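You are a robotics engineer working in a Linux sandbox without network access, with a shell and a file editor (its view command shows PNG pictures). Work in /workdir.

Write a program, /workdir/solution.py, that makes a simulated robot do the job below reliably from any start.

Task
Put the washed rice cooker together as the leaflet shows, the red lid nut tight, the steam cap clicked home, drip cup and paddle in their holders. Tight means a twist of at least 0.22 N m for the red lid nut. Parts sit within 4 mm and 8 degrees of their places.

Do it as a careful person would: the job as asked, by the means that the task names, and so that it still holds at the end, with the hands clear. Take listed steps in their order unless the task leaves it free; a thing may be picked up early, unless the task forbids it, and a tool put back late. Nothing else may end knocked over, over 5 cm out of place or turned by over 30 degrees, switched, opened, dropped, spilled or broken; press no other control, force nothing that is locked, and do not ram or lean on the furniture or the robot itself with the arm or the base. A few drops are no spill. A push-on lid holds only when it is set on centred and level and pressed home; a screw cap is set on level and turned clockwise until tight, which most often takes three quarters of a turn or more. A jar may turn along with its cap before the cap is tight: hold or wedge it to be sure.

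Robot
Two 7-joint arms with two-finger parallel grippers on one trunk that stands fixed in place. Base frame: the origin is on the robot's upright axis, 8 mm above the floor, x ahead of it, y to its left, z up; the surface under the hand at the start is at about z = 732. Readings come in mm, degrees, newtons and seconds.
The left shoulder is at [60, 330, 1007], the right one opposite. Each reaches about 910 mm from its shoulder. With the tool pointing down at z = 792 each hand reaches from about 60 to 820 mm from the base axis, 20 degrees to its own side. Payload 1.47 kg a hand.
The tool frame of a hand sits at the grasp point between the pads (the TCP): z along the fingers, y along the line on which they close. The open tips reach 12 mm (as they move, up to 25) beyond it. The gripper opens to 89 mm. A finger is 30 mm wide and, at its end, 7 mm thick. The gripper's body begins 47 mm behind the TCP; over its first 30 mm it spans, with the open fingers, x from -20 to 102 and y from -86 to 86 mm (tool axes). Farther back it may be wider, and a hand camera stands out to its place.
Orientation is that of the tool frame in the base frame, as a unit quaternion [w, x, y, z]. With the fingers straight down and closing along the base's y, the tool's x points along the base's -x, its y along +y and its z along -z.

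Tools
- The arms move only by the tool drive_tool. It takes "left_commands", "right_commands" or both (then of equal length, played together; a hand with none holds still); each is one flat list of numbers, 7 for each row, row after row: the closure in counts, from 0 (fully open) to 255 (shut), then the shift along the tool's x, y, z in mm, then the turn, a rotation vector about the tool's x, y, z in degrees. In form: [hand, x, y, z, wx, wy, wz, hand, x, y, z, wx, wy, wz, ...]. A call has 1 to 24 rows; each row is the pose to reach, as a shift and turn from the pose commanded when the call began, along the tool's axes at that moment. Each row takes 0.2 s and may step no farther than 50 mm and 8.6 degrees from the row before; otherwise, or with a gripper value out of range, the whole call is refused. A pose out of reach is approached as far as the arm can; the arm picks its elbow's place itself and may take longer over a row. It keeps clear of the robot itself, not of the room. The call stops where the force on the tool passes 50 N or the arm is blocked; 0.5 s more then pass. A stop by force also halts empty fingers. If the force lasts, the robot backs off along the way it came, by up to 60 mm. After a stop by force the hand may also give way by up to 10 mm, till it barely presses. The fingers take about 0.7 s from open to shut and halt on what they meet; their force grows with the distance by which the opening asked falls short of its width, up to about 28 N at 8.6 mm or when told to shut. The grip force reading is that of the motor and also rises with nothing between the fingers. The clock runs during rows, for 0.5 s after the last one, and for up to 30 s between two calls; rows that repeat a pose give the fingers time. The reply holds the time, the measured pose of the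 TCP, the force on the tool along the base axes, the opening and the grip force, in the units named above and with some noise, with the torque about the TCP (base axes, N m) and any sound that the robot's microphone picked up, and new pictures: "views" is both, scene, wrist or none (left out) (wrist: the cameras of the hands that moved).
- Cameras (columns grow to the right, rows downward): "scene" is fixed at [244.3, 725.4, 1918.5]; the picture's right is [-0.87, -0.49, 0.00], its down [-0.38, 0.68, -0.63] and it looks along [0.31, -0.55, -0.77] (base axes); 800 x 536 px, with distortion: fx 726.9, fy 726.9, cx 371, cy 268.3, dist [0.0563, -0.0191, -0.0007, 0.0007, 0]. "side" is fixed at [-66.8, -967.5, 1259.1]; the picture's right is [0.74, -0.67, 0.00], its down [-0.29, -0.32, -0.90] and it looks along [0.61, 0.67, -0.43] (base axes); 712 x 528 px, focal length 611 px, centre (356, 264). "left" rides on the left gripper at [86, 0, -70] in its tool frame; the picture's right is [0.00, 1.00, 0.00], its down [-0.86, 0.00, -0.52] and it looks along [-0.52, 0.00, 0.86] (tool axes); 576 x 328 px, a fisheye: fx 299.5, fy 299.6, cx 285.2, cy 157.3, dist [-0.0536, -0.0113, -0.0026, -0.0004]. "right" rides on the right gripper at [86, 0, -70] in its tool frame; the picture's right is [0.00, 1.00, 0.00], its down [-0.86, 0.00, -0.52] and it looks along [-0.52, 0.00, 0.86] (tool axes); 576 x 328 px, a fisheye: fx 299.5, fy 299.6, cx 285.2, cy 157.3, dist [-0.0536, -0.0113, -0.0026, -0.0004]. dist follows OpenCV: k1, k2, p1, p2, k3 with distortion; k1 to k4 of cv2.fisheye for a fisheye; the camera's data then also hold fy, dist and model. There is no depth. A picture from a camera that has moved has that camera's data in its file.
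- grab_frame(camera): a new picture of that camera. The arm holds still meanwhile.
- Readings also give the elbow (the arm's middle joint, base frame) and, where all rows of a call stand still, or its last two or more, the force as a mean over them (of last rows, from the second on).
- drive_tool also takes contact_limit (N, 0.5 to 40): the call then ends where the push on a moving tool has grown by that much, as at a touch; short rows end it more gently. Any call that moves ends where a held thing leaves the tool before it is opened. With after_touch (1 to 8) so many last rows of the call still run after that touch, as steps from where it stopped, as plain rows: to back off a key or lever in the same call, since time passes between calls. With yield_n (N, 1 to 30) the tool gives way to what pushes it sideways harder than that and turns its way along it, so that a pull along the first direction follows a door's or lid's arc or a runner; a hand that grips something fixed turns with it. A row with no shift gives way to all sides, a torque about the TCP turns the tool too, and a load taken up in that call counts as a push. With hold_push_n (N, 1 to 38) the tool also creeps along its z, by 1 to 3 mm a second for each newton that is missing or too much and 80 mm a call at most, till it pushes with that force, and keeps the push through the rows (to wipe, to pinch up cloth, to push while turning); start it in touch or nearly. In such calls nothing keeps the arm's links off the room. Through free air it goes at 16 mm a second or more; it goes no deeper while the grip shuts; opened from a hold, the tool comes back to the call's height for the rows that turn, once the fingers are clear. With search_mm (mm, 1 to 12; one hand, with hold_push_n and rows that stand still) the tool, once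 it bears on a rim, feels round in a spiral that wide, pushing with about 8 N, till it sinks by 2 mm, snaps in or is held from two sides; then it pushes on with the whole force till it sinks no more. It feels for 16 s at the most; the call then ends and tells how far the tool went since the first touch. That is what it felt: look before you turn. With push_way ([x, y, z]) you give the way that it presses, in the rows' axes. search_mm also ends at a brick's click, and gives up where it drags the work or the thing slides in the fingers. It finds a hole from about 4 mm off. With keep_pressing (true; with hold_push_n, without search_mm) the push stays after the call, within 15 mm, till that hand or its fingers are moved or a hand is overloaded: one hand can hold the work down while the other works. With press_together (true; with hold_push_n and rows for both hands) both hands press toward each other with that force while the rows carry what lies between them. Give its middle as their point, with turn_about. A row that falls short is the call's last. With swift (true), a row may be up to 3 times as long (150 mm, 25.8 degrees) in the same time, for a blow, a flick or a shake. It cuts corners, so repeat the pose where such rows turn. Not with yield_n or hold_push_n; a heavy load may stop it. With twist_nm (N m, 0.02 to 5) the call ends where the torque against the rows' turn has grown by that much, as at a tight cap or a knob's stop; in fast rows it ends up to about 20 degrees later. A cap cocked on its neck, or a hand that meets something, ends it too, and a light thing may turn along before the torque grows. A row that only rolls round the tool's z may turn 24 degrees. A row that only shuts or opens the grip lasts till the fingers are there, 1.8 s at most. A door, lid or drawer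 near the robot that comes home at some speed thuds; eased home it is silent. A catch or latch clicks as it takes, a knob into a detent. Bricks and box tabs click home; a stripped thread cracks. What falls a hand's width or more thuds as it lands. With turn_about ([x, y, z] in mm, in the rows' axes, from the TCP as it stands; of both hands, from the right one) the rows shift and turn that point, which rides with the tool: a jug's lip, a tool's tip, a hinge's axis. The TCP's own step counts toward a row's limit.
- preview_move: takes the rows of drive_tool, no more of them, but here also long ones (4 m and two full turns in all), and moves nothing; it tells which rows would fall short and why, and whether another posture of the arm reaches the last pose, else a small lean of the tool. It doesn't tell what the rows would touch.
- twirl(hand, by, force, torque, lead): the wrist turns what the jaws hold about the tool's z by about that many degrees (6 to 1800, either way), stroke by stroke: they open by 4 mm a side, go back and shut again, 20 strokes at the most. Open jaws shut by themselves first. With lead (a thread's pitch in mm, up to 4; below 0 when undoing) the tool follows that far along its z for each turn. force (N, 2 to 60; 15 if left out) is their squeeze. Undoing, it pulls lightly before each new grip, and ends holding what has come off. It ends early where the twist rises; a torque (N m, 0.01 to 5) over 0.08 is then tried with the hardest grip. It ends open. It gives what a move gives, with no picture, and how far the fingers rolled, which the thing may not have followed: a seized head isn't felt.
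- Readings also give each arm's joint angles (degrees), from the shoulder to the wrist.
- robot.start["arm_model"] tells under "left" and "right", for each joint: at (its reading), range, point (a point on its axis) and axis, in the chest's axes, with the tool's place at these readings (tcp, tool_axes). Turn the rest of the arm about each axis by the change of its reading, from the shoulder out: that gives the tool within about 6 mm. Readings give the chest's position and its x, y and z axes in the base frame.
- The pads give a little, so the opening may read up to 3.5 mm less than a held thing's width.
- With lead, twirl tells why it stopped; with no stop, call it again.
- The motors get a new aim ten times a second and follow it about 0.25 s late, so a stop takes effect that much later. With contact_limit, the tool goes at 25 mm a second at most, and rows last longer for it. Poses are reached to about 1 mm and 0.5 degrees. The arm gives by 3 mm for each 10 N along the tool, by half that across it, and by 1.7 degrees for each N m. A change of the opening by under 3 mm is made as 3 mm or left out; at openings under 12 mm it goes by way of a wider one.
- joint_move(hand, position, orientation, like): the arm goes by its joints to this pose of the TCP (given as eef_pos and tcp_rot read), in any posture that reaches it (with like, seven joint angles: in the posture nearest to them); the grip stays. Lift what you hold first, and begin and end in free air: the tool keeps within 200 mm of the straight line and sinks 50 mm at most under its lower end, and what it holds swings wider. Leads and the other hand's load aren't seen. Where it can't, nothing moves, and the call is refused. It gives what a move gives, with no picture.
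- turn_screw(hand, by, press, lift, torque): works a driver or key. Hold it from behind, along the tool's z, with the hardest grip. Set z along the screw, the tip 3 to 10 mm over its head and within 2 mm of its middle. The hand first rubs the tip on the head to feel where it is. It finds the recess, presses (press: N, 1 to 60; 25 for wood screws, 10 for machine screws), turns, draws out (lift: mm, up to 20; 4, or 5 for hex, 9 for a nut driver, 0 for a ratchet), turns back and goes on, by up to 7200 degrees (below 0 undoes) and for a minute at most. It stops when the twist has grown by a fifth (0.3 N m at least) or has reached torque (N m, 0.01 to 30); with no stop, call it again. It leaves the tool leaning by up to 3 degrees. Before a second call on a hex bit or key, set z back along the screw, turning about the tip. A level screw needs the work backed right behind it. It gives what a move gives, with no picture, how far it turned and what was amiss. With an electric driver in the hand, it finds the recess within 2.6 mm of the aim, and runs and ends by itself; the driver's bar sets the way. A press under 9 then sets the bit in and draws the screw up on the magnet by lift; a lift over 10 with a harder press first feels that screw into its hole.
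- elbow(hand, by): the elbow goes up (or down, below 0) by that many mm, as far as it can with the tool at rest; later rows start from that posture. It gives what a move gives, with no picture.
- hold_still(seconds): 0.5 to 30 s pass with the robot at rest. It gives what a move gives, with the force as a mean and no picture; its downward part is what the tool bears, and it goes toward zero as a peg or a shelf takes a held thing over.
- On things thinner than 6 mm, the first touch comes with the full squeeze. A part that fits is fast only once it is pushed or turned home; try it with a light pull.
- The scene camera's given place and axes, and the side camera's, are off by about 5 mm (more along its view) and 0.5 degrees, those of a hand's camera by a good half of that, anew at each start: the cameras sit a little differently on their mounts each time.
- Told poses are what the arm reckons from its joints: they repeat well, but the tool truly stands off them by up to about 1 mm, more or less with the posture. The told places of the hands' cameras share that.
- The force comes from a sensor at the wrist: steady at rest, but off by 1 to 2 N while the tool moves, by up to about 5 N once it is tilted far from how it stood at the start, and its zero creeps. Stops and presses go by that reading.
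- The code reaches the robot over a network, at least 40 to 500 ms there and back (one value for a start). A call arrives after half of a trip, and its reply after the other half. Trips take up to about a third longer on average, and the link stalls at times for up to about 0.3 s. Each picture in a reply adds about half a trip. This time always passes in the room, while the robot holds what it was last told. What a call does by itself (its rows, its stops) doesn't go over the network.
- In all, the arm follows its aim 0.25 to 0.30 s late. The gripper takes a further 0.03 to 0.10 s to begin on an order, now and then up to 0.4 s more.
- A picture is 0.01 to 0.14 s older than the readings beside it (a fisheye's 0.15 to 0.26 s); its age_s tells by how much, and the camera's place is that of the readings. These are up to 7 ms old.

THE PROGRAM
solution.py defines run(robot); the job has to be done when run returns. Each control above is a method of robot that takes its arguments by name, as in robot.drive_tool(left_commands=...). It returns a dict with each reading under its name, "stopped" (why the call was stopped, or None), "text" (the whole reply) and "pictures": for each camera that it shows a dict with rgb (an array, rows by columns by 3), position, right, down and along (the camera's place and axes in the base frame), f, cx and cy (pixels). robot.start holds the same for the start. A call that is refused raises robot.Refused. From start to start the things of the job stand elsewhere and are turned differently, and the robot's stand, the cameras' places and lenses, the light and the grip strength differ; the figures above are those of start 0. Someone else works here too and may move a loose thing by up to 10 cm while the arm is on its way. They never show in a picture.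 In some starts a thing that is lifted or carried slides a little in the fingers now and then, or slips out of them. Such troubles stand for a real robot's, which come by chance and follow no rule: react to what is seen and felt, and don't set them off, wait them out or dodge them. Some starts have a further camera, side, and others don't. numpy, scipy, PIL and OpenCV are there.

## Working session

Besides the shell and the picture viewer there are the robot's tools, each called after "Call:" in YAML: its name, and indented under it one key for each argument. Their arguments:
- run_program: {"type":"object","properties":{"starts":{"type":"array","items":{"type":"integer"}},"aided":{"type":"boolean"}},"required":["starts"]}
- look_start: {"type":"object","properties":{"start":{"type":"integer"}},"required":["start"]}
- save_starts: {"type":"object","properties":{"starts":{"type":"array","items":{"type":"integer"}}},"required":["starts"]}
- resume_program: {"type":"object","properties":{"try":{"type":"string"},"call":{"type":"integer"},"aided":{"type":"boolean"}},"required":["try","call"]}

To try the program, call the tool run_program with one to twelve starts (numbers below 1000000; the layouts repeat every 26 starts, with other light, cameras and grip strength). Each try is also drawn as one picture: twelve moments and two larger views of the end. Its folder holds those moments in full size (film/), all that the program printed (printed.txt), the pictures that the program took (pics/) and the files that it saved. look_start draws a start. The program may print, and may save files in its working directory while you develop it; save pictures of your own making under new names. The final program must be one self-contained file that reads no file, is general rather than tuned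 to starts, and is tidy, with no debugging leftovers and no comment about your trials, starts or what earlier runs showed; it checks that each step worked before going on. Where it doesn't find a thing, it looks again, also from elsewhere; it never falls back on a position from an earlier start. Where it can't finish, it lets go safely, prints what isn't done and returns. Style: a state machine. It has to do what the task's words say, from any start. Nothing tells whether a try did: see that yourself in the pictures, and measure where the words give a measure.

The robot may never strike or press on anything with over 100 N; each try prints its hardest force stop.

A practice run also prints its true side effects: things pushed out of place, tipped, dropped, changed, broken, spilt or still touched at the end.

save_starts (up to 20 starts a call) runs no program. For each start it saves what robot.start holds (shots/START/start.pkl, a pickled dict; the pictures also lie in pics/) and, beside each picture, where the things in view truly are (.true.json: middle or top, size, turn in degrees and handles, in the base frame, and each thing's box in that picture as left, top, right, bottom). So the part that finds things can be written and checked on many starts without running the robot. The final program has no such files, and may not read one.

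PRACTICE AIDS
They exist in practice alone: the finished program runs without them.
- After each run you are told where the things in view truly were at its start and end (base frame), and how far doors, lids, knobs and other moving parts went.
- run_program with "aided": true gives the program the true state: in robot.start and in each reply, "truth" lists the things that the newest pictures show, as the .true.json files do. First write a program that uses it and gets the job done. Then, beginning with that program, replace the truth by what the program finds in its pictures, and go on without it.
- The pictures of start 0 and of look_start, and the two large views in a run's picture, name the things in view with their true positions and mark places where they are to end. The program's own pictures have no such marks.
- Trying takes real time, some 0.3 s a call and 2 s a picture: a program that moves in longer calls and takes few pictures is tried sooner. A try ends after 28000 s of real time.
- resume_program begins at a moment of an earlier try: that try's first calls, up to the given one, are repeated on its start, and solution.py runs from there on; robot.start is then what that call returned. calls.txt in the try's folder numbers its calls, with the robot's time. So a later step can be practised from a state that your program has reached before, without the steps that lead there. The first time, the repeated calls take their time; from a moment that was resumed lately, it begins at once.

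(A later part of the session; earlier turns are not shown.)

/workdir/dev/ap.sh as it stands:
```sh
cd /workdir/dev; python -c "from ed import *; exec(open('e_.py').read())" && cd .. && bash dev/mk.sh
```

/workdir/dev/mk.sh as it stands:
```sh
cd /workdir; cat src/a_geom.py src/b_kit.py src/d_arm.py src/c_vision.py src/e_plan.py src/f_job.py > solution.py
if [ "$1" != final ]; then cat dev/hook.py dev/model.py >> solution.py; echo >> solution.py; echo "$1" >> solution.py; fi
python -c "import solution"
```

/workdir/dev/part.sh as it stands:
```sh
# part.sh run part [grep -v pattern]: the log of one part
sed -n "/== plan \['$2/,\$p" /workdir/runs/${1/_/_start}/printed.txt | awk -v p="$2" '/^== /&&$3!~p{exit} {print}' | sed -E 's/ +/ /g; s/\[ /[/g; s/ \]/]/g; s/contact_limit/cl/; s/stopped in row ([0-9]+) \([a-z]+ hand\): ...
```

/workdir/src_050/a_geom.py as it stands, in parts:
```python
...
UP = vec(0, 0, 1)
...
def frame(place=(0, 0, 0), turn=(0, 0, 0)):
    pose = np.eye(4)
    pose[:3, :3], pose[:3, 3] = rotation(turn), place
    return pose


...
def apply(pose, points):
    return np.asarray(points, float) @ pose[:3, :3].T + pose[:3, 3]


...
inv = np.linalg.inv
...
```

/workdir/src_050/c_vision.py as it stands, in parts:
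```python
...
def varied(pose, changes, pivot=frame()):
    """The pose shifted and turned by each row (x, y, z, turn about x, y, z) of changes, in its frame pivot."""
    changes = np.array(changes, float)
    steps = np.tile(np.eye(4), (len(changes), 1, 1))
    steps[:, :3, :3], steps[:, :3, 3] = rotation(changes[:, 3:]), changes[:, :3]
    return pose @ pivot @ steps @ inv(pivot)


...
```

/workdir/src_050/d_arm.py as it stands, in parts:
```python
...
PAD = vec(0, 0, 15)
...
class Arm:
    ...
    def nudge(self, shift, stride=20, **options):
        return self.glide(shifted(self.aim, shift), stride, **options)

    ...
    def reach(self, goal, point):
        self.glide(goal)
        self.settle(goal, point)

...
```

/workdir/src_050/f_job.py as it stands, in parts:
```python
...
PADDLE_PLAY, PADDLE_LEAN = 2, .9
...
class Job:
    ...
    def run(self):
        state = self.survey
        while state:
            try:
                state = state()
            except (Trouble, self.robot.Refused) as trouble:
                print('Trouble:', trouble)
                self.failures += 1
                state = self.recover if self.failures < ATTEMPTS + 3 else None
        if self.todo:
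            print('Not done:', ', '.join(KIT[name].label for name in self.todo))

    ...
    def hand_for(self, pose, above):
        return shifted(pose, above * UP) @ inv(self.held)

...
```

Call:
run_program:
  starts: [120,121,122,123,124,125,126,127,128,129,130,131]
  aided: true

```text
start 120: the program ran to its end; ended at 1276 s after 661 calls; force stops 0; side effects: none; picture: runs/050_start120/film.png
truly, at the start (base frame, mm): rice cooker body middle [681.0, -118.0, 807.0], turned -87.0 degrees; inner pot middle [806.0, 179.0, 788.0], turned -78.0 degrees; steaming insert middle [518.0, 111.0, 763.0], turned -87.0 degrees; grey sealing gasket middle [583.0, -404.0, 739.0], turned -87.0 degrees; steel pressure plate middle [839.0, -360.0, 759.0], turned -87.0 degrees; cream lid shell middle [657.0, -618.0, 752.0], turned -94.0 degrees; pressure weight middle [660.0, 234.0, 745.0], turned -118.0 degrees; red float pin middle [543.0, 411.0, 752.0], turned -95.0 degrees; drip cup middle [887.0, -493.0, 756.0], turned -109.0 degrees; rice paddle middle [614.0, 380.0, 820.0], turned -95.0 degrees; red lid nut middle [439.0, 246.0, 744.0], turned -65.0 degrees; black steam cap middle [544.0, 365.0, 755.0], turned -95.0 degrees
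truly, at the end (base frame, mm): rice cooker body middle [681.0, -118.0, 807.0], turned -87.0 degrees; inner pot middle [690.0, -118.0, 823.0], turned -87.0 degrees; steaming insert middle [690.0, -119.0, 802.0], turned -100.0 degrees; grey sealing gasket middle [690.0, -119.0, 862.0], turned -40.0 degrees; steel pressure plate middle [699.0, -119.0, 890.0], turned -88.0 degrees; cream lid shell middle [690.0, -120.0, 892.0], turned -88.0 degrees; pressure weight middle [742.0, -118.0, 913.0], turned -146.0 degrees; red float pin middle [700.0, -68.0, 891.0], turned -48.0 degrees; drip cup middle [684.0, 8.0, 806.0], turned 93.0 degrees; rice paddle middle [695.0, -254.0, 845.0], turned 3.0 degrees; red lid nut middle [690.0, -120.0, 908.0], turned -118.0 degrees; black steam cap middle [703.0, -172.0, 897.0], turned 107.0 degrees; draining block middle [580.0, 383.0, 753.0], turned -95.0 degrees

start 121: the program ran to its end; ended at 851 s after 513 calls; force stops 0; side effects: none; picture: runs/050_start121/film.png
truly, at the start (base frame, mm): rice cooker body middle [646.0, -34.0, 813.0], turned -88.0 degrees; inner pot middle [924.0, 218.0, 794.0], turned -63.0 degrees; steaming insert middle [648.0, 226.0, 769.0], turned -83.0 degrees; grey sealing gasket middle [554.0, -314.0, 745.0], turned -86.0 degrees; steel pressure plate middle [864.0, -274.0, 765.0], turned -86.0 degrees; cream lid shell middle [676.0, -526.0, 758.0], turned -61.0 degrees; pressure weight middle [509.0, 226.0, 752.0], turned -103.0 degrees; red float pin middle [489.0, 430.0, 758.0], turned -50.0 degrees; drip cup middle [878.0, -400.0, 762.0], turned -89.0 degrees; rice paddle middle [561.0, 458.0, 826.0], turned -50.0 degrees; red lid nut middle [500.0, 295.0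, 750.0], turned -88.0 degrees; black steam cap middle [522.0, 399.0, 761.0], turned -50.0 degrees; draining block middle [535.0, 437.0, 759.0], turned -50.0 degrees
truly, at the end (base frame, mm): rice cooker body middle [646.0, -34.0, 813.0], turned -88.0 degrees; inner pot middle [656.0, -34.0, 829.0], turned -89.0 degrees; steaming insert middle [655.0, -34.0, 808.0], turned -97.0 degrees; grey sealing gasket middle [655.0, -35.0, 868.0], turned -55.0 degrees; steel pressure plate middle [665.0, -35.0, 896.0], turned -88.0 degrees; cream lid shell middle [657.0, -36.0, 898.0], turned -88.0 degrees; pressure weight middle [709.0, -34.0, 920.0], turned -116.0 degrees; red float pin middle [667.0, 17.0, 897.0], turned -44.0 degrees; drip cup middle [650.0, 92.0, 812.0], turned 92.0 degrees; rice paddle middle [659.0, -169.0, 851.0], turned 2.0 degrees; red lid nut middle [656.0, -36.0, 914.0], turned -124.0 degrees; black steam cap middle [670.0, -87.0, 903.0], turned 166.0 degrees; draining block middle [535.0, 436.0, 759.0], turned -50.0 degrees

start 122: the program ran to its end; ended at 848 s after 516 calls; force stops 0; side effects: none; picture: runs/050_start122/film.png
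truly, at the start (base frame, mm): rice cooker body middle [651.0, -186.0, 822.0], turned -98.0 degrees; inner pot middle [850.0, 88.0, 803.0], turned -95.0 degrees; steaming insert middle [560.0, 68.0, 778.0], turned -93.0 degrees; grey sealing gasket middle [553.0, -438.0, 754.0], turned -92.0 degrees; steel pressure plate middle [798.0, -460.0, 774.0], turned -96.0 degrees; cream lid shell middle [560.0, -658.0, 767.0], turned -100.0 degrees; pressure weight middle [677.0, 95.0, 761.0], turned -101.0 degrees; red float pin middle [592.0, 356.0, 767.0], turned -110.0 degrees; drip cup middle [820.0, -603.0, 771.0], turned -90.0 degrees; rice paddle middle [652.0, 307.0, 835.0], turned -110.0 degrees; red lid nut middle [724.0, 147.0, 759.0], turned -97.0 degrees; black steam cap middle [581.0, 312.0, 770.0], turned -110.0 degrees; draining block middle [621.0, 319.0, 768.0], turned -110.0 degrees
truly, at the end (base frame, mm): rice cooker body middle [651.0, -186.0, 822.0], turned -98.0 degrees; inner pot middle [660.0, -191.0, 838.0], turned -101.0 degrees; steaming insert middle [659.0, -189.0, 817.0], turned -118.0 degrees; grey sealing gasket middle [659.0, -191.0, 877.0], turned -72.0 degrees; steel pressure plate middle [668.0, -192.0, 905.0], turned -98.0 degrees; cream lid shell middle [659.0, -191.0, 907.0], turned -98.0 degrees; pressure weight middle [711.0, -198.0, 929.0], turned -124.0 degrees; red float pin middle [678.0, -141.0, 906.0], turned -82.0 degrees; drip cup middle [678.0, -63.0, 821.0], turned -98.0 degrees; rice paddle middle [640.0, -322.0, 860.0], turned -8.0 degrees; red lid nut middle [659.0, -191.0, 923.0], turned 158.0 degrees; black steam cap middle [663.0, -244.0, 912.0], turned -98.0 degrees; draining block middle [620.0, 319.0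, 768.0], turned -110.0 degrees

start 123: the program ran to its end; ended at 884 s after 508 calls; force stops 0; side effects: none; picture: runs/050_start123/film.png
truly, at the start (base frame, mm): rice cooker body middle [726.0, -207.0, 824.0], turned -101.0 degrees; inner pot middle [887.0, 74.0, 806.0], turned -84.0 degrees; steaming insert middle [658.0, 47.0, 781.0], turned -87.0 degrees; grey sealing gasket middle [578.0, -445.0, 757.0], turned -102.0 degrees; steel pressure plate middle [811.0, -477.0, 776.0], turned -100.0 degrees; cream lid shell middle [599.0, -671.0, 770.0], turned -106.0 degrees; pressure weight middle [703.0, 209.0, 763.0], turned -125.0 degrees; red float pin middle [675.0, 329.0, 770.0], turned -101.0 degrees; drip cup middle [859.0, -625.0, 774.0], turned -94.0 degrees; rice paddle middle [743.0, 290.0, 837.0], turned -101.0 degrees; red lid nut middle [551.0, 178.0, 762.0], turned -75.0 degrees; black steam cap middle [672.0, 284.0, 773.0], turned -101.0 degrees
truly, at the end (base frame, mm): rice cooker body middle [726.0, -207.0, 824.0], turned -101.0 degrees; inner pot middle [734.0, -210.0, 841.0], turned -103.0 degrees; steaming insert middle [733.0, -209.0, 820.0], turned -115.0 degrees; grey sealing gasket middle [734.0, -210.0, 880.0], turned -41.0 degrees; steel pressure plate middle [743.0, -212.0, 907.0], turned -101.0 degrees; cream lid shell middle [733.0, -210.0, 910.0], turned -101.0 degrees; pressure weight middle [785.0, -220.0, 931.0], turned -152.0 degrees; red float pin middle [755.0, -161.0, 909.0], turned -57.0 degrees; drip cup middle [758.0, -87.0, 824.0], turned 79.0 degrees; rice paddle middle [708.0, -341.0, 862.0], turned -11.0 degrees; red lid nut middle [733.0, -210.0, 926.0], turned -130.0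 degrees; black steam cap middle [735.0, -264.0, 915.0], turned -71.0 degrees

start 124: the program ran to its end; ended at 803 s after 460 calls; force stops 0; side effects: none; picture: runs/050_start124/film.png
truly, at the start (base frame, mm): rice cooker body middle [680.0, -120.0, 815.0], turned -91.0 degrees; inner pot middle [869.0, 183.0, 796.0], turned -69.0 degrees; steaming insert middle [642.0, 117.0, 771.0], turned -95.0 degrees; grey sealing gasket middle [603.0, -386.0, 747.0], turned -98.0 degrees; steel pressure plate middle [821.0, -375.0, 767.0], turned -86.0 degrees; cream lid shell middle [581.0, -589.0, 760.0], turned -92.0 degrees; pressure weight middle [717.0, 257.0, 754.0], turned -75.0 degrees; red float pin middle [586.0, 401.0, 760.0], turned -104.0 degrees; drip cup middle [759.0, -550.0, 764.0], turned -127.0 degrees; rice paddle middle [651.0, 359.0, 828.0], turned -104.0 degrees; red lid nut middle [448.0, 126.0, 752.0], turned -65.0 degrees; black steam cap middle [580.0, 357.0, 763.0], turned -104.0 degrees
truly, at the end (base frame, mm): rice cooker body middle [680.0, -120.0, 815.0], turned -91.0 degrees; inner pot middle [691.0, -122.0, 831.0], turned -92.0 degrees; steaming insert middle [690.0, -123.0, 810.0], turned -126.0 degrees; grey sealing gasket middle [689.0, -122.0, 870.0], turned -54.0 degrees; steel pressure plate middle [698.0, -123.0, 898.0], turned -92.0 degrees; cream lid shell middle [689.0, -122.0, 900.0], turned -92.0 degrees; pressure weight middle [740.0, -124.0, 922.0], turned 164.0 degrees; red float pin middle [702.0, -70.0, 899.0], turned -77.0 degrees; drip cup middle [692.0, 5.0, 814.0], turned -91.0 degrees; rice paddle middle [684.0, -255.0, 853.0], turned -3.0 degrees; red lid nut middle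 [689.0, -123.0, 916.0], turned -102.0 degrees; black steam cap middle [699.0, -174.0, 905.0], turned -77.0 degrees; draining block middle [619.0, 367.0, 761.0], turned -104.0 degrees

start 125: the program ran to its end; ended at 960 s after 543 calls; force stops 0; side effects: none; picture: runs/050_start125/film.png
truly, at the start (base frame, mm): rice cooker body middle [704.0, -122.0, 807.0], turned -92.0 degrees; inner pot middle [888.0, 137.0, 788.0], turned -95.0 degrees; steaming insert middle [586.0, 123.0, 763.0], turned -99.0 degrees; grey sealing gasket middle [606.0, -386.0, 739.0], turned -92.0 degrees; steel pressure plate middle [843.0, -382.0, 759.0], turned -96.0 degrees; cream lid shell middle [598.0, -623.0, 752.0], turned -83.0 degrees; pressure weight middle [708.0, 241.0, 746.0], turned -111.0 degrees; red float pin middle [621.0, 412.0, 752.0], turned -90.0 degrees; drip cup middle [779.0, -560.0, 756.0], turned -73.0 degrees; rice paddle middle [694.0, 387.0, 820.0], turned -90.0 degrees; red lid nut middle [581.0, 242.0, 744.0], turned -108.0 degrees; black steam cap middle [626.0, 367.0, 755.0], turned -90.0 degrees
truly, at the end (base frame, mm): rice cooker body middle [704.0, -122.0, 807.0], turned -92.0 degrees; inner pot middle [714.0, -124.0, 823.0], turned -93.0 degrees; steaming insert middle [714.0, -123.0, 802.0], turned -132.0 degrees; grey sealing gasket middle [715.0, -123.0, 862.0], turned -35.0 degrees; steel pressure plate middle [723.0, -125.0, 890.0], turned -92.0 degrees; cream lid shell middle [715.0, -124.0, 892.0], turned -92.0 degrees; pressure weight middle [767.0, -126.0, 914.0], turned 142.0 degrees; red float pin middle [729.0, -72.0, 891.0], turned 163.0 degrees; drip cup middle [717.0, 4.0, 806.0],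 turned -92.0 degrees; rice paddle middle [708.0, -258.0, 845.0], turned -2.0 degrees; red lid nut middle [714.0, -124.0, 908.0], turned -153.0 degrees; black steam cap middle [724.0, -176.0, 897.0], turned 117.0 degrees; draining block middle [661.0, 387.0, 753.0], turned -90.0 degrees

start 126: the program ran to its end; ended at 1149 s after 611 calls; force stops 0; side effects: none; picture: runs/050_start126/film.png
truly, at the start (base frame, mm): rice cooker body middle [664.0, -145.0, 823.0], turned -94.0 degrees; inner pot middle [865.0, 158.0, 804.0], turned -104.0 degrees; steaming insert middle [657.0, 91.0, 779.0], turned -98.0 degrees; grey sealing gasket middle [573.0, -397.0, 755.0], turned -95.0 degrees; steel pressure plate middle [842.0, -428.0, 775.0], turned -94.0 degrees; cream lid shell middle [571.0, -631.0, 768.0], turned -118.0 degrees; pressure weight middle [667.0, 220.0, 761.0], turned -69.0 degrees; red float pin middle [626.0, 384.0, 768.0], turned -111.0 degrees; drip cup middle [795.0, -585.0, 772.0], turned -99.0 degrees; rice paddle middle [686.0, 334.0, 836.0], turned -111.0 degrees; red lid nut middle [533.0, 208.0, 760.0], turned -87.0 degrees; black steam cap middle [615.0, 340.0, 771.0], turned -111.0 degrees
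truly, at the end (base frame, mm): rice cooker body middle [664.0, -145.0, 823.0], turned -94.0 degrees; inner pot middle [673.0, -147.0, 839.0], turned -94.0 degrees; steaming insert middle [673.0, -147.0, 818.0], turned -119.0 degrees; grey sealing gasket middle [673.0, -148.0, 878.0], turned -72.0 degrees; steel pressure plate middle [682.0, -148.0, 906.0], turned -95.0 degrees; cream lid shell middle [672.0, -147.0, 908.0], turned -95.0 degrees; pressure weight middle [725.0, -151.0, 929.0], turned -99.0 degrees; red float pin middle [688.0, -97.0, 907.0], turned 160.0 degrees; drip cup middle [682.0, -20.0, 822.0], turned -94.0 degrees; rice paddle middle [664.0, -281.0, 861.0], turned -4.0 degrees; red lid nut middle [672.0, -147.0, 924.0], turned -130.0 degrees; black steam cap middle [680.0, -200.0, 913.0], turned -85.0 degrees; draining block middle [655.0, 346.0, 769.0], turned -111.0 degrees

start 127: the program ran to its end; ended at 841 s after 510 calls; force stops 0; side effects: none; picture: runs/050_start127/film.png
truly, at the start (base frame, mm): rice cooker body middle [679.0, -32.0, 818.0], turned -85.0 degrees; inner pot middle [918.0, 228.0, 800.0], turned -57.0 degrees; steaming insert middle [524.0, 192.0, 775.0], turned -96.0 degrees; grey sealing gasket middle [581.0, -308.0, 751.0], turned -91.0 degrees; steel pressure plate middle [886.0, -272.0, 770.0], turned -85.0 degrees; cream lid shell middle [706.0, -535.0, 764.0], turned -95.0 degrees; pressure weight middle [665.0, 384.0, 757.0], turned -76.0 degrees; red float pin middle [479.0, 455.0, 764.0], turned -87.0 degrees; drip cup middle [844.0, -443.0, 768.0], turned -63.0 degrees; rice paddle middle [554.0, 434.0, 831.0], turned -87.0 degrees; red lid nut middle [657.0, 278.0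, 756.0], turned -69.0 degrees; black steam cap middle [486.0, 411.0, 766.0], turned -87.0 degrees
truly, at the end (base frame, mm): rice cooker body middle [679.0, -32.0, 818.0], turned -85.0 degrees; inner pot middle [687.0, -32.0, 835.0], turned -86.0 degrees; steaming insert middle [687.0, -32.0, 814.0], turned -121.0 degrees; grey sealing gasket middle [687.0, -33.0, 874.0], turned -43.0 degrees; steel pressure plate middle [697.0, -33.0, 901.0], turned -86.0 degrees; cream lid shell middle [687.0, -35.0, 904.0], turned -86.0 degrees; pressure weight middle [740.0, -30.0, 925.0], turned -146.0 degrees; red float pin middle [695.0, 19.0, 903.0], turned -176.0 degrees; drip cup middle [677.0, 94.0, 818.0], turned 95.0 degrees; rice paddle middle [698.0, -167.0, 856.0], turned 5.0 degrees; red lid nut middle [687.0, -34.0, 920.0], turned -57.0 degrees; black steam cap middle [703.0, -85.0, 909.0], turned 139.0 degrees; draining block middle [520.0, 432.0, 765.0], turned -87.0 degrees

start 128: the program ran to its end; ended at 960 s after 497 calls; force stops 0; side effects: none; picture: runs/050_start128/film.png
truly, at the start (base frame, mm): rice cooker body middle [709.0, -108.0, 819.0], turned -89.0 degrees; inner pot middle [824.0, 177.0, 800.0], turned -107.0 degrees; steaming insert middle [604.0, 144.0, 775.0], turned -86.0 degrees; grey sealing gasket middle [581.0, -387.0, 751.0], turned -75.0 degrees; steel pressure plate middle [825.0, -363.0, 771.0], turned -90.0 degrees; cream lid shell middle [683.0, -609.0, 764.0], turned -88.0 degrees; pressure weight middle [641.0, 269.0, 758.0], turned -76.0 degrees; red float pin middle [509.0, 387.0, 764.0], turned -95.0 degrees; drip cup middle [891.0, -491.0, 768.0], turned -98.0 degrees; rice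 paddle middle [580.0, 355.0, 832.0], turned -95.0 degrees; red lid nut middle [461.0, 217.0, 756.0], turned -93.0 degrees; black steam cap middle [510.0, 342.0, 767.0], turned -95.0 degrees; draining block middle [547.0, 358.0, 765.0], turned -95.0 degrees
truly, at the end (base frame, mm): rice cooker body middle [709.0, -108.0, 819.0], turned -89.0 degrees; inner pot middle [719.0, -110.0, 835.0], turned -89.0 degrees; steaming insert middle [718.0, -109.0, 814.0], turned -115.0 degrees; grey sealing gasket middle [718.0, -110.0, 874.0], turned -14.0 degrees; steel pressure plate middle [727.0, -109.0, 902.0], turned -90.0 degrees; cream lid shell middle [717.0, -109.0, 904.0], turned -91.0 degrees; pressure weight middle [769.0, -110.0, 926.0], turned 163.0 degrees; red float pin middle [729.0, -57.0, 903.0], turned -46.0 degrees; drip cup middle [715.0, 18.0, 818.0], turned -90.0 degrees; rice paddle middle [719.0, -244.0, 857.0], turned 0.0 degrees; red lid nut middle [717.0, -109.0, 920.0], turned -152.0 degrees; black steam cap middle [728.0, -161.0, 909.0], turned -76.0 degrees; draining block middle [546.0, 358.0, 765.0], turned -95.0 degrees

start 129: the program ran to its end; ended at 863 s after 542 calls; force stops 0; side effects: none; picture: runs/050_start129/film.png
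truly, at the start (base frame, mm): rice cooker body middle [674.0, -115.0, 814.0], turned -92.0 degrees; inner pot middle [842.0, 174.0, 796.0], turned -103.0 degrees; steaming insert middle [600.0, 123.0, 771.0], turned -98.0 degrees; grey sealing gasket middle [583.0, -389.0, 747.0], turned -93.0 degrees; steel pressure plate middle [829.0, -369.0, 766.0], turned -94.0 degrees; cream lid shell middle [659.0, -624.0, 760.0], turned -73.0 degrees; pressure weight middle [655.0, 230.0, 753.0], turned -91.0 degrees; red float pin middle [598.0, 413.0, 760.0], turned -107.0 degrees; drip cup middle [864.0, -547.0, 764.0], turned -100.0 degrees; rice paddle middle [660.0, 367.0, 827.0], turned -107.0 degrees; red lid nut middle [509.0, 271.0, 752.0], turned -77.0 degrees; black steam cap middle [589.0, 368.0, 763.0], turned -107.0 degrees
truly, at the end (base frame, mm): rice cooker body middle [674.0, -115.0, 814.0], turned -92.0 degrees; inner pot middle [685.0, -116.0, 831.0], turned -94.0 degrees; steaming insert middle [683.0, -115.0, 810.0], turned -131.0 degrees; grey sealing gasket middle [684.0, -116.0, 870.0], turned -50.0 degrees; steel pressure plate middle [693.0, -117.0, 897.0], turned -92.0 degrees; cream lid shell middle [683.0, -116.0, 900.0], turned -92.0 degrees; pressure weight middle [735.0, -118.0, 921.0], turned -126.0 degrees; red float pin middle [697.0, -64.0, 899.0], turned -79.0 degrees; drip cup middle [688.0, 10.0, 814.0], turned -92.0 degrees; rice paddle middle [678.0, -250.0, 852.0], turned -2.0 degrees; red lid nut middle [683.0, -116.0, 916.0], turned -132.0 degrees; black steam cap middle [693.0, -168.0, 905.0], turned 133.0 degrees; draining block middle [628.0, 377.0, 761.0], turned -107.0 degrees

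start 130: the program ran to its end; ended at 920 s after 496 calls; force stops 0; side effects: none; picture: runs/050_start130/film.png
truly, at the start (base frame, mm): rice cooker body middle [669.0, -189.0, 806.0], turned -95.0 degrees; inner pot middle [888.0, 73.0, 788.0], turned -84.0 degrees; steaming insert middle [662.0, 62.0, 763.0], turned -95.0 degrees; grey sealing gasket middle [573.0, -442.0, 739.0], turned -100.0 degrees; steel pressure plate middle [815.0, -469.0, 758.0], turned -97.0 degrees; cream lid shell middle [527.0, -662.0, 752.0], turned -103.0 degrees; pressure weight middle [565.0, 103.0, 745.0], turned -94.0 degrees; red float pin middle [531.0, 323.0, 752.0], turned -87.0 degrees; drip cup middle [722.0, -618.0, 756.0], turned -125.0 degrees; rice paddle middle [606.0, 301.0, 819.0], turned -87.0 degrees; red lid nut middle [713.0, 179.0, 744.0], turned -81.0 degrees; black steam cap middle [538.0, 278.0, 755.0], turned -87.0 degrees
truly, at the end (base frame, mm): rice cooker body middle [669.0, -189.0, 806.0], turned -95.0 degrees; inner pot middle [677.0, -191.0, 823.0], turned -97.0 degrees; steaming insert middle [679.0, -191.0, 802.0], turned -117.0 degrees; grey sealing gasket middle [678.0, -190.0, 862.0], turned -77.0 degrees; steel pressure plate middle [687.0, -191.0, 889.0], turned -97.0 degrees; cream lid shell middle [678.0, -190.0, 892.0], turned -97.0 degrees; pressure weight middle [730.0, -196.0, 913.0], turned -131.0 degrees; red float pin middle [696.0, -139.0, 891.0], turned -112.0 degrees; drip cup middle [690.0, -65.0, 806.0], turned -95.0 degrees; rice paddle middle [665.0, -324.0, 844.0], turned -5.0 degrees; red lid nut middle [678.0, -190.0, 908.0], turned -39.0 degrees; black steam cap middle [683.0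, -243.0, 897.0], turned -82.0 degrees; draining block middle [572.0, 299.0, 753.0], turned -87.0 degrees

start 131: the program ran to its end; ended at 984 s after 505 calls; force stops 0; side effects: none; picture: runs/050_start131/film.png
truly, at the start (base frame, mm): rice cooker body middle [704.0, -98.0, 819.0], turned -90.0 degrees; inner pot middle [872.0, 208.0, 800.0], turned -98.0 degrees; steaming insert middle [675.0, 148.0, 775.0], turned -88.0 degrees; grey sealing gasket middle [632.0, -349.0, 751.0], turned -92.0 degrees; steel pressure plate middle [870.0, -357.0, 771.0], turned -90.0 degrees; cream lid shell middle [637.0, -572.0, 764.0], turned -102.0 degrees; pressure weight middle [565.0, 157.0, 758.0], turned -84.0 degrees; red float pin middle [629.0, 435.0, 764.0], turned -108.0 degrees; drip cup middle [826.0, -521.0, 768.0], turned -91.0 degrees; rice paddle middle [691.0, 388.0, 832.0], turned -108.0 degrees; red lid nut middle [483.0, 207.0, 756.0], turned -52.0 degrees; black steam cap middle [620.0, 391.0, 767.0], turned -108.0 degrees
truly, at the end (base frame, mm): rice cooker body middle [704.0, -98.0, 819.0], turned -90.0 degrees; inner pot middle [714.0, -98.0, 835.0], turned -90.0 degrees; steaming insert middle [714.0, -99.0, 814.0], turned -119.0 degrees; grey sealing gasket middle [713.0, -100.0, 874.0], turned -108.0 degrees; steel pressure plate middle [723.0, -101.0, 902.0], turned -90.0 degrees; cream lid shell middle [714.0, -100.0, 904.0], turned -90.0 degrees; pressure weight middle [766.0, -100.0, 926.0], turned -86.0 degrees; red float pin middle [726.0, -48.0, 903.0], turned -90.0 degrees; drip cup middle [712.0, 28.0, 818.0], turned -91.0 degrees; rice paddle middle [712.0, -233.0, 857.0], turned 0.0 degrees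; red lid nut middle [713.0, -101.0, 920.0], turned -90.0 degrees; black steam cap middle [726.0, -152.0, 909.0], turned -61.0 degrees; draining block middle [659.0, 399.0, 765.0], turned -108.0 degrees
```

```bash
cd /workdir; python dev/rep.py 050 | sed 's/Trouble: //g' | cut -c1-700
```

```text
050_start120 |pot l30 |insert r8 |gasket r0 |insert |plate r30 |lid r-15 |nut r12 |cap l45 (alig lid 0.36 e0.9) (alig lid 0.39 e0.9) |pin l30 |weight r30 |lid |paddle l-63> r-63 POISE r-20 POISE r-20 POISE r-20 POISE |cup r35> <<the right arm was stopped on its way: stopped in row 8 (right hand): the held thing left the tool; th>> RECOVER SEARCH r-118> (appr cup 0.48 e1.3) r-35> l15 PROBE_CUP l15 |lid | END [] t1275 paddle 4.4/2
050_start121 |pot l50 (alig body 0.36 e1.6) |insert l15 |gasket r0 |insert |plate r30 |lid r-15 |nut r25 (leav nut 0.67 e3.7) |cap l30 |pin l15 |weight r15 |lid |paddle l-63> r-63 POISE |cup r30> l0 |lid | END [] t851 paddle 2.9/1
050_start122 |pot l40 (alig body 0.43 e1.3) |insert r8 |gasket r0 |insert r8 RECENTRE |plate r15 |lid r-15 |nut l40 |cap r30 |pin l30 |weight r15 |lid |paddle l-63> r-63 POISE |cup r30> r10 |lid | END [] t848 paddle 3.8/1
050_start123 |pot l60 (alig body 0.48 e1.0) lower:14 |insert r15 |gasket r0 |insert |plate r30 |lid r-15 |nut r12 |cap r45 |pin l45 |weight r45 |lid |paddle l-63> r-63 POISE |cup r45> r20 lower:14 |lid | END [] t884
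050_start124 |pot l40 (alig body 0.50 e0.2) |insert r15 |gasket r0 |insert |plate r30 |lid r-15 |nut r12 |cap l45 (alig lid 0.34 e1.0) |pin l30 |weight l45 |lid |paddle l-63> r-63 (alig body 0.79 e2.3) POISE |cup r20 |lid | END [] t802 paddle 3.3/1
050_start125 |pot l40 |insert r15 |gasket r0 |insert (insp body 1.00 e2.7) (insp insert 0.98 e2.9) |plate r30 |lid r-15 |nut r25 lower:13 |cap l45 (alig lid 0.48 e1.4) |pin l30 |weight l45 |lid (insp body 0.93 e2.6) r15 RECENTRE (insp body 0.93 e3.0) |paddle l-63> r-63 POISE |cup r30> (appr cup 0.68 e2.8) l30 |lid (insp body 0.88 e2.7) | END [] t960 gasket 3.2/0 pin 3.1/0 paddle 3.3/1
050_start126 |pot l40 <<the left arm was stopped on its way: stopped in row 8 (left hand): the held thing left the tool; the >> RECOVER SEARCH l40 |insert r15 |gasket r0 |insert |plate r30 |lid r-15 |nut r12 |cap l45 (alig lid 0.24 e0.9) |pin l30 |weight r30 |lid |paddle l-63> <<the left arm was stopped on its way: stopped in row 19 (left hand): the held thing left the tool; the>> RECOVER SEARCH l-88> r-63 <<the fingers met something on their way to the rice paddle>> RECOVER SEARCH r-53 POISE r0 POISE |cup r30> r15 |lid | END [] t1148 paddle 3.4/2
050_start127 |pot l50 |insert r15 |gasket r0 |insert |plate r30 |lid r-15 |nut l25 |cap l30 |pin l15 |weight l30 |lid |paddle l-63> r-63 POISE r-63 POISE |cup r30> l0 |lid | END [] t841 paddle 3.9/1
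050_start128 |pot l40 |insert r15 |gasket r0 |insert |plate r30 (alig plate 0.88 e2.7) |lid r-15 |nut r12 |cap r30 |pin l30 |weight l45 |lid |paddle l-63> r-63 POISE (chec body 0.78 e2.3) |cup r35> l30 |lid | END [] t959 paddle 3.8/2
050_start129 |pot l40 |insert r15 |gasket r0 |insert r8 RECENTRE (insp insert 0.97 e2.7) |plate r30 |lid r0 |nut r25 |cap l30 |pin l30 |weight r30 |lid |paddle l-63> r-63 POISE r0 POISE |cup r35> l15 |lid | END [] t862 pot 3.2/0
050_start130 |pot l50 |insert r15 |gasket r0 |insert |plate r15 |lid r-15 |nut l40 |cap r30 |pin r30 |weight r15 |lid |paddle r-63 POISE r0 POISE |cup r15 |lid | END [] t919 pin 3.4/0
050_start131 |pot l40 |insert r22 |gasket r0 |insert |plate r30 |lid r-15 |nut r12 |cap l45 (alig lid 0.44 e0.7) |pin l30 |weight r30 |lid |paddle l-63> r-63 POISE r-63 POISE |cup r30> l30 |lid | END [] t984 pot 2.9/0
```

```bash
cd /workdir; bash dev/part.sh 050_120 paddle NOTHING 190 | awk '/== align/{s=1} s' | grep -v "J \[" | cut -c1-175 | head -120
```

```text
== align ['paddle'] call 424 t 806
 track see_held paddle 0.75 d [1.3 -0.4 0.1] [0.1 -0.2 0.] err [1.2 0.1 0.2] yaw 0.3 tilt 0.0/1 | prior err [0.7 0.4 1.3] yaw 0.4 tilt 0.2/1
 hunt paddle 0.77 err [1.2 0.7 -0.] yaw 0.2 tilt 1.0/1
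 track sight body 0.75 d [1.2 -1. -0.2] [0 0 -0.2] err [1. -0.6 -0.3] yaw -0.7 tilt 0.0/0 | prior err [-0.3 0.3 -0.1] yaw -0.5 tilt 0.0/0
 .427 r [255. 26. -0.3 12.6 0 0.2 0.] [695.1 -275.3 961.9] F [-0.1 1.7 0.9] T-0.01 w 20.4 
 track see_held paddle 0.84 d [-0.3 0 -0.] [-0.1 -0.2 0.3] err [0.4 0.1 0.3] yaw 0.3 tilt 0.3/1 | prior err [0.6 -0.1 0.1] yaw 0.4 tilt 0.1/1
 track sight body 0.73 d [0.1 0.2 -0.1] [0 0 0.1] err [1.1 -0.4 -0.5] yaw -0.6 tilt 0.0/0 | prior err [1. -0.6 -0.3] yaw -0.7 tilt 0.0/0
== lower ['paddle'] call 429 t 812
 .430 r [255. 23.4 -0.3 12.1 0 0.2 -0.3] [695.5 -275.2 935.9] F [-0.2 1.9 0.8] T-0.02 w 20.4 
 .431 r [255. -0.6 -1.1 0 -0.1 0.2 -0.1] [696.2 -275.2 936.7] F [-0.2 1.8 0.6] T-0.02 w 20.4 
 .432 r [255. 0 -0.4 0.2 -0.2 -0.1 0.] [697. -274.4 936.7] F [-0.2 1.7 0.7] T-0.01 w 20.4 
 .433 r [255. 0.1 0.1 -0.1 -0.1 -0.1 0.] [697.1 -274.5 936.8] F [-0.4 1.8 0.8] T-0.03 w 20.4 
 .434 r [255. 0.2 0.1 -0.1 0.2 0 0.] [697.1 -274.6 936.4] F [-0.3 1.9 0.7] T-0.03 w 20.4 
 .435 r [255. 0.1 0 -0.3 0 0 -0.] [696.9 -274.7 936.3] F [-0.3 1.8 0.8] T-0.03 w 20.4 
 .436 r [255. 6.8 0 3.5 0 0 -0.] {'cl': 3} [697.2 -274.8 928.1] F [-0.2 1.8 0.9] T-0.02 w 20.4 
 .437 r [255. 29.8 0.2 15.4 0 0 -0.] {'cl': 3} [696.7 -275.1 894.6] F [-0.3 1.9 0.6] T-0.04 w 20.4 
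 .438 r [255. 13.3 0.1 6.9 0 0 -0.] {'cl': 3} [697. -275.1 892.2] F [0 1.9 1.5] T-0.02 w 20.4 TOUCH6
 .439 r [255. 11.2 0.1 5.8 0 0. 0.] {'cl': 3} [697.1 -275.2 892.2] F [0 1.8 1.6] T-0.03 w 20.4 TOUCH3
== poise ['paddle'] call 439 t 827
 .440 r [255. -1.3 0 -0.7 0 0. 0.] [696.8 -275.2 893.1] F [-0.2 1.9 0.6] T-0.02 w 20.4 
 .441 r [255. 2.1 0.2 -2.3 0 -0.7 -0.2] [696.9 -277.8 892.6] F [-0.2 3.7 1.4] T0.00 w 20.4 
 .442 r [255. 0.2 -0.1 -0.7 0 0 0.] [696.5 -280. 892.4] F [-0.4 3.9 1.3] T0.00 w 20.4 
 .443 r [255. -0.7 -0.3 0.8 -0.1 0.2 -0.1] [696.9 -278.3 893.2] F [-0.3 1.7 0.6] T-0.03 w 20.4 
 .444 r [255. 0.1 -0.1 0.1 0 -0.3 0.1] [696.8 -278. 892.8] F [-0.3 1.7 0.5] T-0.04 w 20.4 
 .445 r [255. 0 -0.2 -0.1 0 0. 0.] [696.9 -278.1 892.9] F [-0.1 1.6 0.4] T-0.02 w 20.4 
== release ['paddle'] call 445 t 835
 .446 r [157. 0 0. 0 0. 0 -0.] [696.9 -278.1 892.9] F [-0.3 1.5 0.9] T-0.04 w 34.4 
 .447 r [157. -43. -0.3 -21.3 0 0. 0.] [697.6 -277.9 941.5] F [-0.4 1.9 0.7] T-0.04 w 34.4 
== check ['paddle'] call 447 t 838
 track sight body 0.69 d [0.3 0.4 0.2] [0 0 0.1] err [1.5 0 -0.3] yaw -0.5 tilt 0.0/0 | prior err [1.1 -0.4 -0.5] yaw -0.6 tilt 0.0/0
 hunt paddle 0.81 err [0.4 -4.1 1.4] yaw -0.5 tilt 5.5/4
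== advance ['paddle'] call 449 t 839
The rice paddle is in place.
== inspect ['paddle'] call 449 t 839
 .452 r [0 0. 0 0 0 0 0.] [688.8 -258.6 1014.4] F [-0.4 0.6 0.7] T-0.03 w 88.8 
 track sight body 0.75 d [-1.3 0.4 -0.5] [0 0 0.1] err [0.2 0.3 -0.8] yaw -0.4 tilt 0.0/0 | prior err [1.5 0 -0.3] yaw -0.5 tilt 0.0/0
 hunt paddle 0.85 err [0.4 0.5 -0.3] yaw -0.3 tilt 4.3/4
 INSP paddle est [1.6 -134.9] tilt 4.3 true [0.3 -135.1] 4
== plan ['paddle'] call 460 t 861
 move right seat w 20 lean -20 cost 2.2 [-2. 38. 0 74. 25. 72. 77.] [0 37. 0 75. 21. 70. 80.]
== approach ['paddle'] call 460 t 861
 track approach paddle 0.86 d [0.1 -0.8 0.4] [0 0 0.4] err [0.6 -0.3 0.1] yaw 0.0 tilt 4.3/4 | prior err [0.4 0.5 -0.3] yaw -0.3 tilt 4.3/4
== grasp ['paddle'] call 464 t 869
 .465 r [157. 0 0 0 0. 0 -0.] [698.2 -272.8 988.1] F [0.1 1.1 0.8] T0.00 w 33.7 
 .466 r [157. 6. -0.2 36.1 -0.1 0 -0.3] [697.7 -263.2 952.8] F [-0.1 1. 0.6] T-0.01 w 34.0 
 .467 r [157. 13.4 0 29.6 0 0. -0.] {'cl': 4} [697.7 -263.7 919.7] F [-0.1 1.1 0.9] T0.00 w 33.7 
 .468 r [157. -0.5 -0.3 -0.3 0 0. -0.] [698.9 -263.1 920.4] F [-0.2 1.1 0.8] T-0.02 w 34.0 
 .469 r [157. 0.1 0.5 0 0. 0 -0.] [697.5 -262.8 920.] F [0 1.1 0.6] T0.00 w 34.0 
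 .470 r [157. 0.2 -0.3 -0.2 0 0. -0.] [697.9 -264.1 920.] F [-0.2 1.1 0.7] T0.00 w 34.0 
 .471 r [157. -0.4 -0.1 0 0. 0 -0.] [698.6 -263.1 921.4] F [0.2 0.8 0.8] T0.01 w 34.0 
 .472 r [157. 0.3 0.3 0.5 0 0. -0.] [698.2 -262.5 920.4] F [0 1. 0.8] T0.02 w 33.7 
 .473 r [255. 0 0 0 0 0. -0.] [697.8 -262.7 919.9] F [0 1. 0.7] T0.01 w 21.1 
== poise ['paddle'] call 473 t 882
 .474 r [255. -0.6 0 -1.4 0 0. -0.] [697.8 -262.7 921.4] F [-0.2 0.9 0.4] T-0.01 w 21.1 
 .475 r [255. -6.6 1.7 3.1 0 3.4 0.4] [695.7 -256.2 921.2] F [0 0.8 0.5] T0.00 w 21.1 
 .476 r [255. -0.4 -0.1 -0.1 0 0.2 -0.1] [696.1 -255.6 921.6] F [0.2 1.6 0.7] T-0.01 w 21.1 
 .477 r [255. 0.1 0.2 0.1 0.1 -0.2 0.2] [695.7 -255.4 921.2] F [-0.1 1. 0.5] T-0.01 w 21.1 
 .478 r [255. 0.1 0 -0.2 -0.2 -0.1 -0.] [696.2 -255.6 921.3] F [0 1. 0.3] T-0.01 w 21.1 
 .479 r [255. 0.1 0.2 -0.1 0 0.2 -0.1] [694.9 -256.1 921.1] F [0 1.1 0.5] T-0.01 w 21.1 
 .480 r [255. 0.1 -0.3 -0.2 0 0 -0.] [695. -256. 921.2] F [0.1 0.9 0.3] T0.00 w 21.1 
== release ['paddle'] call 480 t 890
 .481 r [157. 0 0 0. 0 0 -0.] [695.5 -256.3 921.9] F [-0.2 1. 0.8] T-0.01 w 34.0 
 .482 r [157. -17.1 0.2 -44.9 0 0 -0.] [695.5 -256.5 970.7] F [-0.1 1.1 0.4] T0.00 w 34.0 
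== inspect ['paddle'] call 482 t 893
 .484 r [0 0. 0 0 0 0 0.] [687. -254.1 1013.7] F [-0.3 0.6 0.9] T-0.05 w 88.8 
 track sight body 0.73 d [0.1 -0.1 -0.4] [0 0. 0.2] err [0.2 0.2 -1.1] yaw -0.2 tilt 0.0/0 | prior err [0.2 0.3 -0.8] yaw -0.4 tilt 0.0/0
 hunt paddle 0.88 err [1.2 0.6 -1.] yaw -0.6 tilt 2.4/2
 INSP paddle est [-1.2 -133.6] tilt 2.4 true [-2.6 -134.] 2
== plan ['paddle'] call 492 t 911
 move right seat w 20 lean -20 cost 2.2 [-1. 37. 0 75. 23. 71. 78.] [0 37. 0 75. 21. 71. 80.]
== approach ['paddle'] call 492 t 911
 track approach paddle 0.80 d [0.2 -0.5 0.4] [0 0 0.4] err [1.4 0.1 -0.6] yaw -0.2 tilt 2.4/2 | prior err [1.2 0.6 -1.] yaw -0.6 tilt 2.4/2
== grasp ['paddle'] call 496 t 918
 .497 r [157. 0 0. 0 0 0 -0.] [696. -268.6 987.6] F [-0.1 0.9 0.9] T0.00 w 34.4 
 .498 r [157. 5.2 -0.2 36.4 -0.1 0 -0.4] [695.1 -258.9 952.2] F [-0.3 1. 0.5] T-0.02 w 34.4 
 .499 r [157. 0.4 -0.4 0.1 -0.1 0.1 -0.2] [696. -259.8 951.5] F [-0.1 0.6 0.2] T0.00 w 34.4 
 .500 r [157. -0.4 0.2 -0.1 0.1 0.1 0.2] [696. -260. 951.8] F [-0.1 0.9 0.8] T0.00 w 34.4 
 .501 r [157. -0.3 0.1 0.1 0 0 0.] [695.1 -259.1 951.4] F [-0.2 1.1 0.7] T-0.02 w 34.4 
 .502 r [157. 0 -0.3 -0.3 0 0 0.] [696.2 -258.6 953.] F [-0.2 1. 0.6] T-0.01 w 34.4 
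 .503 r [157. 0.5 0.3 0.4 0 0 0.] [695.3 -259.3 951.6] F [-0.1 1. 0.7] T-0.01 w 34.4 
 .504 r [157. 12. 0 29.3 0 0 0.] {'cl': 4} [695.6 -259.6 919.9] F [-0.2 0.9 0.9] T-0.01 w 34.4 
 .505 r [255. 0 0 0 0 0 0.] [695.6 -259.7 920.4] F [-0.1 0.9 1.] T-0.01 w 21.1 
== poise ['paddle'] call 505 t 931
 .506 r [255. -0.6 0 -1.4 0 0 0.] [695.6 -259.6 921.2] F [-0.3 0.9 0.6] T-0.03 w 21.1 
 .507 r [255. -2.6 -0.8 1. 0 1.3 -0.1] [696.5 -256.8 921.3] F [-0.1 0.8 0.5] T-0.02 w 21.1 
== release ['paddle'] call 507 t 933
 .508 r [157. 0 0 0. 0 0. 0.] [696.5 -256.4 921.4] F [-0.1 0.8 0.7] T-0.01 w 34.0 
 .509 r [157. -17.2 0 -44.8 0 0. 0.] [696.1 -256.3 969.5] F [-0.3 0.8 0.4] T-0.02 w 34.0 
== inspect ['paddle'] call 509 t 936
 .511 r [0 0. 0 0. 0 0 -0.] [687.5 -253.2 1012.7] F [-0.5 0.6 0.8] T-0.03 w 88.8 
 track sight body 0.73 d [-0.1 0.2 0.3] [0 0. -0.2] err [0.1 0.4 -0.8] yaw -0.4 tilt 0.0/0 | prior err [0.2 0.2 -1.1] yaw -0.2 tilt 0.0/0
 hunt paddle 0.83 err [1.1 0.9 0.] yaw -0.3 tilt 2.2/2
 INSP paddle est [0.4 -133.5] tilt 2.2 true [-1.6 -134.] 2
== plan ['paddle'] call 519 t 955
 move right seat w 20 lean -20 cost 2.2 [-1. 37. 0 74. 23. 71. 78.] [0 37. 0 75. 21. 70. 80.]
== approach ['paddle'] call 519 t 955
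 track approach paddle 0.90 d [0.2 -1.2 0.3] [0 0 0.3] err [1.4 -0.3 0.4] yaw -0.1 tilt 2.2/2 | prior err [1.1 0.9 0.] yaw -0.3 tilt 2.2/2
== grasp ['paddle'] call 523 t 962
 .524 r [157. 0 0. 0 0 0 0.] [696.6 -267.9 989.] F [-0.1 0.8 0.9] T0.00 w 34.4 
 .525 r [157. 5.9 -0.2 36.3 -0.1 0 -0.2] [696.5 -258.9 953.3] F [-0.1 0.8 1.] T-0.01 w 34.4 
 .526 r [157. 0.5 -0.1 0.1 -0.1 -0.2 -0.2] [696.7 -259.9 953.] F [-0.1 0.8 0.5] T0.01 w 34.4 
 .527 r [157. 12.2 0 29.7 0 0 0.] {'cl': 4} [696.4 -259.7 920.] F [-0.2 0.6 0.9] T-0.01 w 34.4 
 .528 r [255. 0 0. 0 0 0 0.] [696.4 -259.7 920.5] F [-0.3 0.7 1.1] T-0.01 w 21.1 
== poise ['paddle'] call 528 t 971
 .529 r [255. -0.6 0 -1.4 0 0 0.] [696.5 -259.6 921.3] F [-0.2 0.6 0.5] T-0.01 w 21.1 
 .530 r [255. -2.6 0.9 1.3 -0.1 1.2 0.4] [695.9 -257. 921.8] F [-0.4 0.8 0.3] T-0.02 w 21.1 
 .531 r [255. 0.1 0.2 0.1 -0.3 -0.1 -0.1] [696. -256.9 921.7] F [-0.1 0.7 0.6] T0.00 w 21.1 
== release ['paddle'] call 531 t 974
 .532 r [157. 0 0 0 0 0. 0.] [695.8 -256.7 921.5] F [-0.3 0.7 0.7] T-0.02 w 34.0 
 .533 r [157. -17.4 0.4 -44.7 0 0. 0.] [695.4 -257.2 969.8] F [-0.2 0.9 0.7] T-0.01 w 34.0 
== inspect ['paddle'] call 533 t 977
 .535 r [0 0. 0 0. 0 0 -0.] [687.5 -254.4 1013.6] F [-0.7 0.5 0.8] T-0.04 w 88.8 
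 track sight body 0.72 d [0.1 -0.1 0.3] [0 0 0.1] err [0.2 0.3 -0.5] yaw -0.3 tilt 0.0/0 | prior err [0.1 0.4 -0.8] yaw -0.4 tilt 0.0/0
 hunt paddle 0.87 err [0.4 0.6 0.4] yaw -0.6 tilt 2.4/2
 INSP paddle est [-0.7 -133.7] tilt 2.4 true [-1.6 -134.] 2
```

```bash
cd /workdir; grep -H "INSP paddle" runs/0{41,45,50}_*/printed.txt | sed 's/runs.//; s/.printed.txt: *INSP paddle//' | tr -s ' '
```

```text
041_start71 est [ 1.7 -132.4] tilt 1.3 true [ 1.6 -133.1] 1
041_start72 est [ -0.5 -132.6] tilt 1.5 true [ 0.2 -133.3] 1
041_start73 est [ -0.3 -133.2] tilt 1.6 true [ 0.2 -133.3] 2
041_start73 est [ 0.2 -133. ] tilt 1.2 true [ 1.2 -133.2] 1
041_start74 est [ 2.4 -134.1] tilt 3.6 true [ 2.1 -135.1] 3
041_start74 est [ -0.2 -132.9] tilt 1.4 true [ -0. -133.2] 1
041_start75 est [ 1.3 -133.8] tilt 2.8 true [ 0.7 -133.8] 3
041_start75 est [ -0.2 -132.8] tilt 1.4 true [ -1.3 -132.6] 1
041_start76 est [ 0.7 -133.9] tilt 3.0 true [ -0.9 -133.7] 3
041_start76 est [ -0.3 -133.4] tilt 2.0 true [ -1.9 -133.6] 2
041_start76 est [ -0.4 -132.7] tilt 1.2 true [ -1.9 -132.6] 1
041_start77 est [ -0.4 -132.3] tilt 1.2 true [ 0.2 -132.3] 1
041_start78 est [ 0.5 -135. ] tilt 4.6 true [ -0.5 -135.3] 4
041_start78 est [ -0.3 -133.2] tilt 1.9 true [ -0.6 -133.3] 2
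041_start78 est [ 0.9 -132.6] tilt 1.0 true [ 0.3 -132.2] 1
041_start79 est [ 0. -133.] tilt 1.6 true [ -0.5 -133.5] 2
041_start80 est [ 1.5 -132.5] tilt 1.4 true [ 1.1 -133.3] 1
041_start81 est [ -0.3 -133.8] tilt 2.6 true [ 0.5 -133.6] 3
041_start81 est [ 0.4 -132.7] tilt 1.2 true [ 1.4 -132.4] 1
041_start82 est [ 1.2 -135. ] tilt 4.1 true [ 1.4 -135.5] 4
041_start82 est [ 0.9 -133. ] tilt 1.3 true [ 1. -133.5] 1
045_start88 est [ 2.1 -134.2] tilt 3.4 true [ 1.3 -135.2] 3
045_start88 est [ -0.9 -132.5] tilt 1.4 true [ -1.8 -133.3] 1
045_start89 est [ 0.4 -133.1] tilt 1.8 true [ 1.5 -133.4] 2
045_start90 est [ -0.7 -133.5] tilt 2.0 true [ -1.5 -133.5] 2
045_start90 est [ 1. -132.8] tilt 1.3 true [ 0.5 -133.5] 1
045_start91 est [ 0.9 -134.4] tilt 3.5 true [ 1. -134.5] 3
045_start91 est [ 0.6 -132.8] tilt 1.1 true [ 0.1 -132.4] 1
045_start92 est [ -0.2 -132.7] tilt 1.6 true [ -0.7 -133.4] 1
045_start93 est [ 2.4 -133.7] tilt 3.0 true [ 1.6 -134.2] 3
045_start93 est [ 0.3 -132.4] tilt 1.4 true [ -0.3 -133. ] 1
045_start94 est [ 0.4 -133.2] tilt 1.5 true [ -0.6 -133.1] 2
045_start95 est [ -0.8 -132.2] tilt 0.4 true [ -1.2 -131.8] 0
045_start97 est [ 1.5 -133. ] tilt 1.7 true [ 1.6 -133.1] 2
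045_start97 est [ -0.4 -132.8] tilt 1.6 true [ -0.4 -133.5] 1
050_start120 est [ 1.6 -134.9] tilt 4.3 true [ 0.3 -135.1] 4
050_start120 est [ -1.2 -133.6] tilt 2.4 true [ -2.6 -134. ] 2
050_start120 est [ 0.4 -133.5] tilt 2.2 true [ -1.6 -134. ] 2
050_start120 est [ -0.7 -133.7] tilt 2.4 true [ -1.6 -134. ] 2
050_start121 est [ -0.6 -132.9] tilt 1.5 true [ -0.2 -132.9] 1
050_start122 est [ 0.4 -132.9] tilt 1.4 true [ -0.5 -133.7] 1
050_start123 est [ -0.8 -132.7] tilt 1.0 true [ -0.6 -132.5] 1
050_start124 est [ -0.4 -132.2] tilt 1.3 true [ -2.1 -132.4] 1
050_start125 est [ -0.6 -132.9] tilt 1.7 true [ 0.2 -133.3] 1
050_start126 est [ 0.6 -133.2] tilt 1.8 true [ 1. -133.2] 2
050_start126 est [ 0.6 -133.1] tilt 1.8 true [ 1. -133.2] 2
050_start127 est [ 2.3 -134.5] tilt 3.7 true [ 0.6 -134.8] 4
050_start127 est [ -0.1 -132.9] tilt 1.4 true [ -1.3 -133.6] 1
050_start128 est [ 0.3 -133.1] tilt 2.2 true [ -0.9 -133.7] 2
050_start129 est [ -0. -133.4] tilt 2.8 true [ 0.2 -133.3] 3
050_start129 est [ 0.8 -132.8] tilt 1.5 true [ 0.2 -132.3] 1
050_start130 est [ 1.1 -133.2] tilt 2.2 true [ 0.4 -133.2] 2
050_start130 est [ 0.1 -132.5] tilt 1.3 true [ -0.7 -132.3] 1
050_start131 est [ -0.8 -133.2] tilt 1.8 true [ -1.5 -132.5] 2
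050_start131 est [ -0.3 -132.8] tilt 1.3 true [ -0.5 -132.5] 1
```

```bash
cd /workdir/dev; cat > e_.py <<'E'
sub('f',"PADDLE_PLAY, PADDLE_LEAN = 2, .9","PADDLE_PLAY, PADDLE_LEAN, PADDLE_PRESS = 2, .9, .7")
sub('f','''        self.goal = varied(seat, [(wall, 0, now[2, 3], 0, side * PADDLE_LEAN, 0)], mouth)[0]
        self.arm.nudge(1.5 * UP)
        self.arm.reach(self.hand_for(self.goal, 1), self.held[:3, 3])
''','''        self.goal = varied(seat, [(wall, 0, now[2, 3], 0, side * PADDLE_LEAN, 0)], mouth)[0]
        pressed = varied(self.goal, [(0, 0, 0, 0, -side * PADDLE_PRESS, 0)], frame(apply(inv(self.held), PAD)))[0]
        self.arm.nudge(1.5 * UP)
        self.arm.reach(self.hand_for(pressed, 1), PAD)
''')
E
bash ap.sh; cd ..
```

```text
(no output)
```

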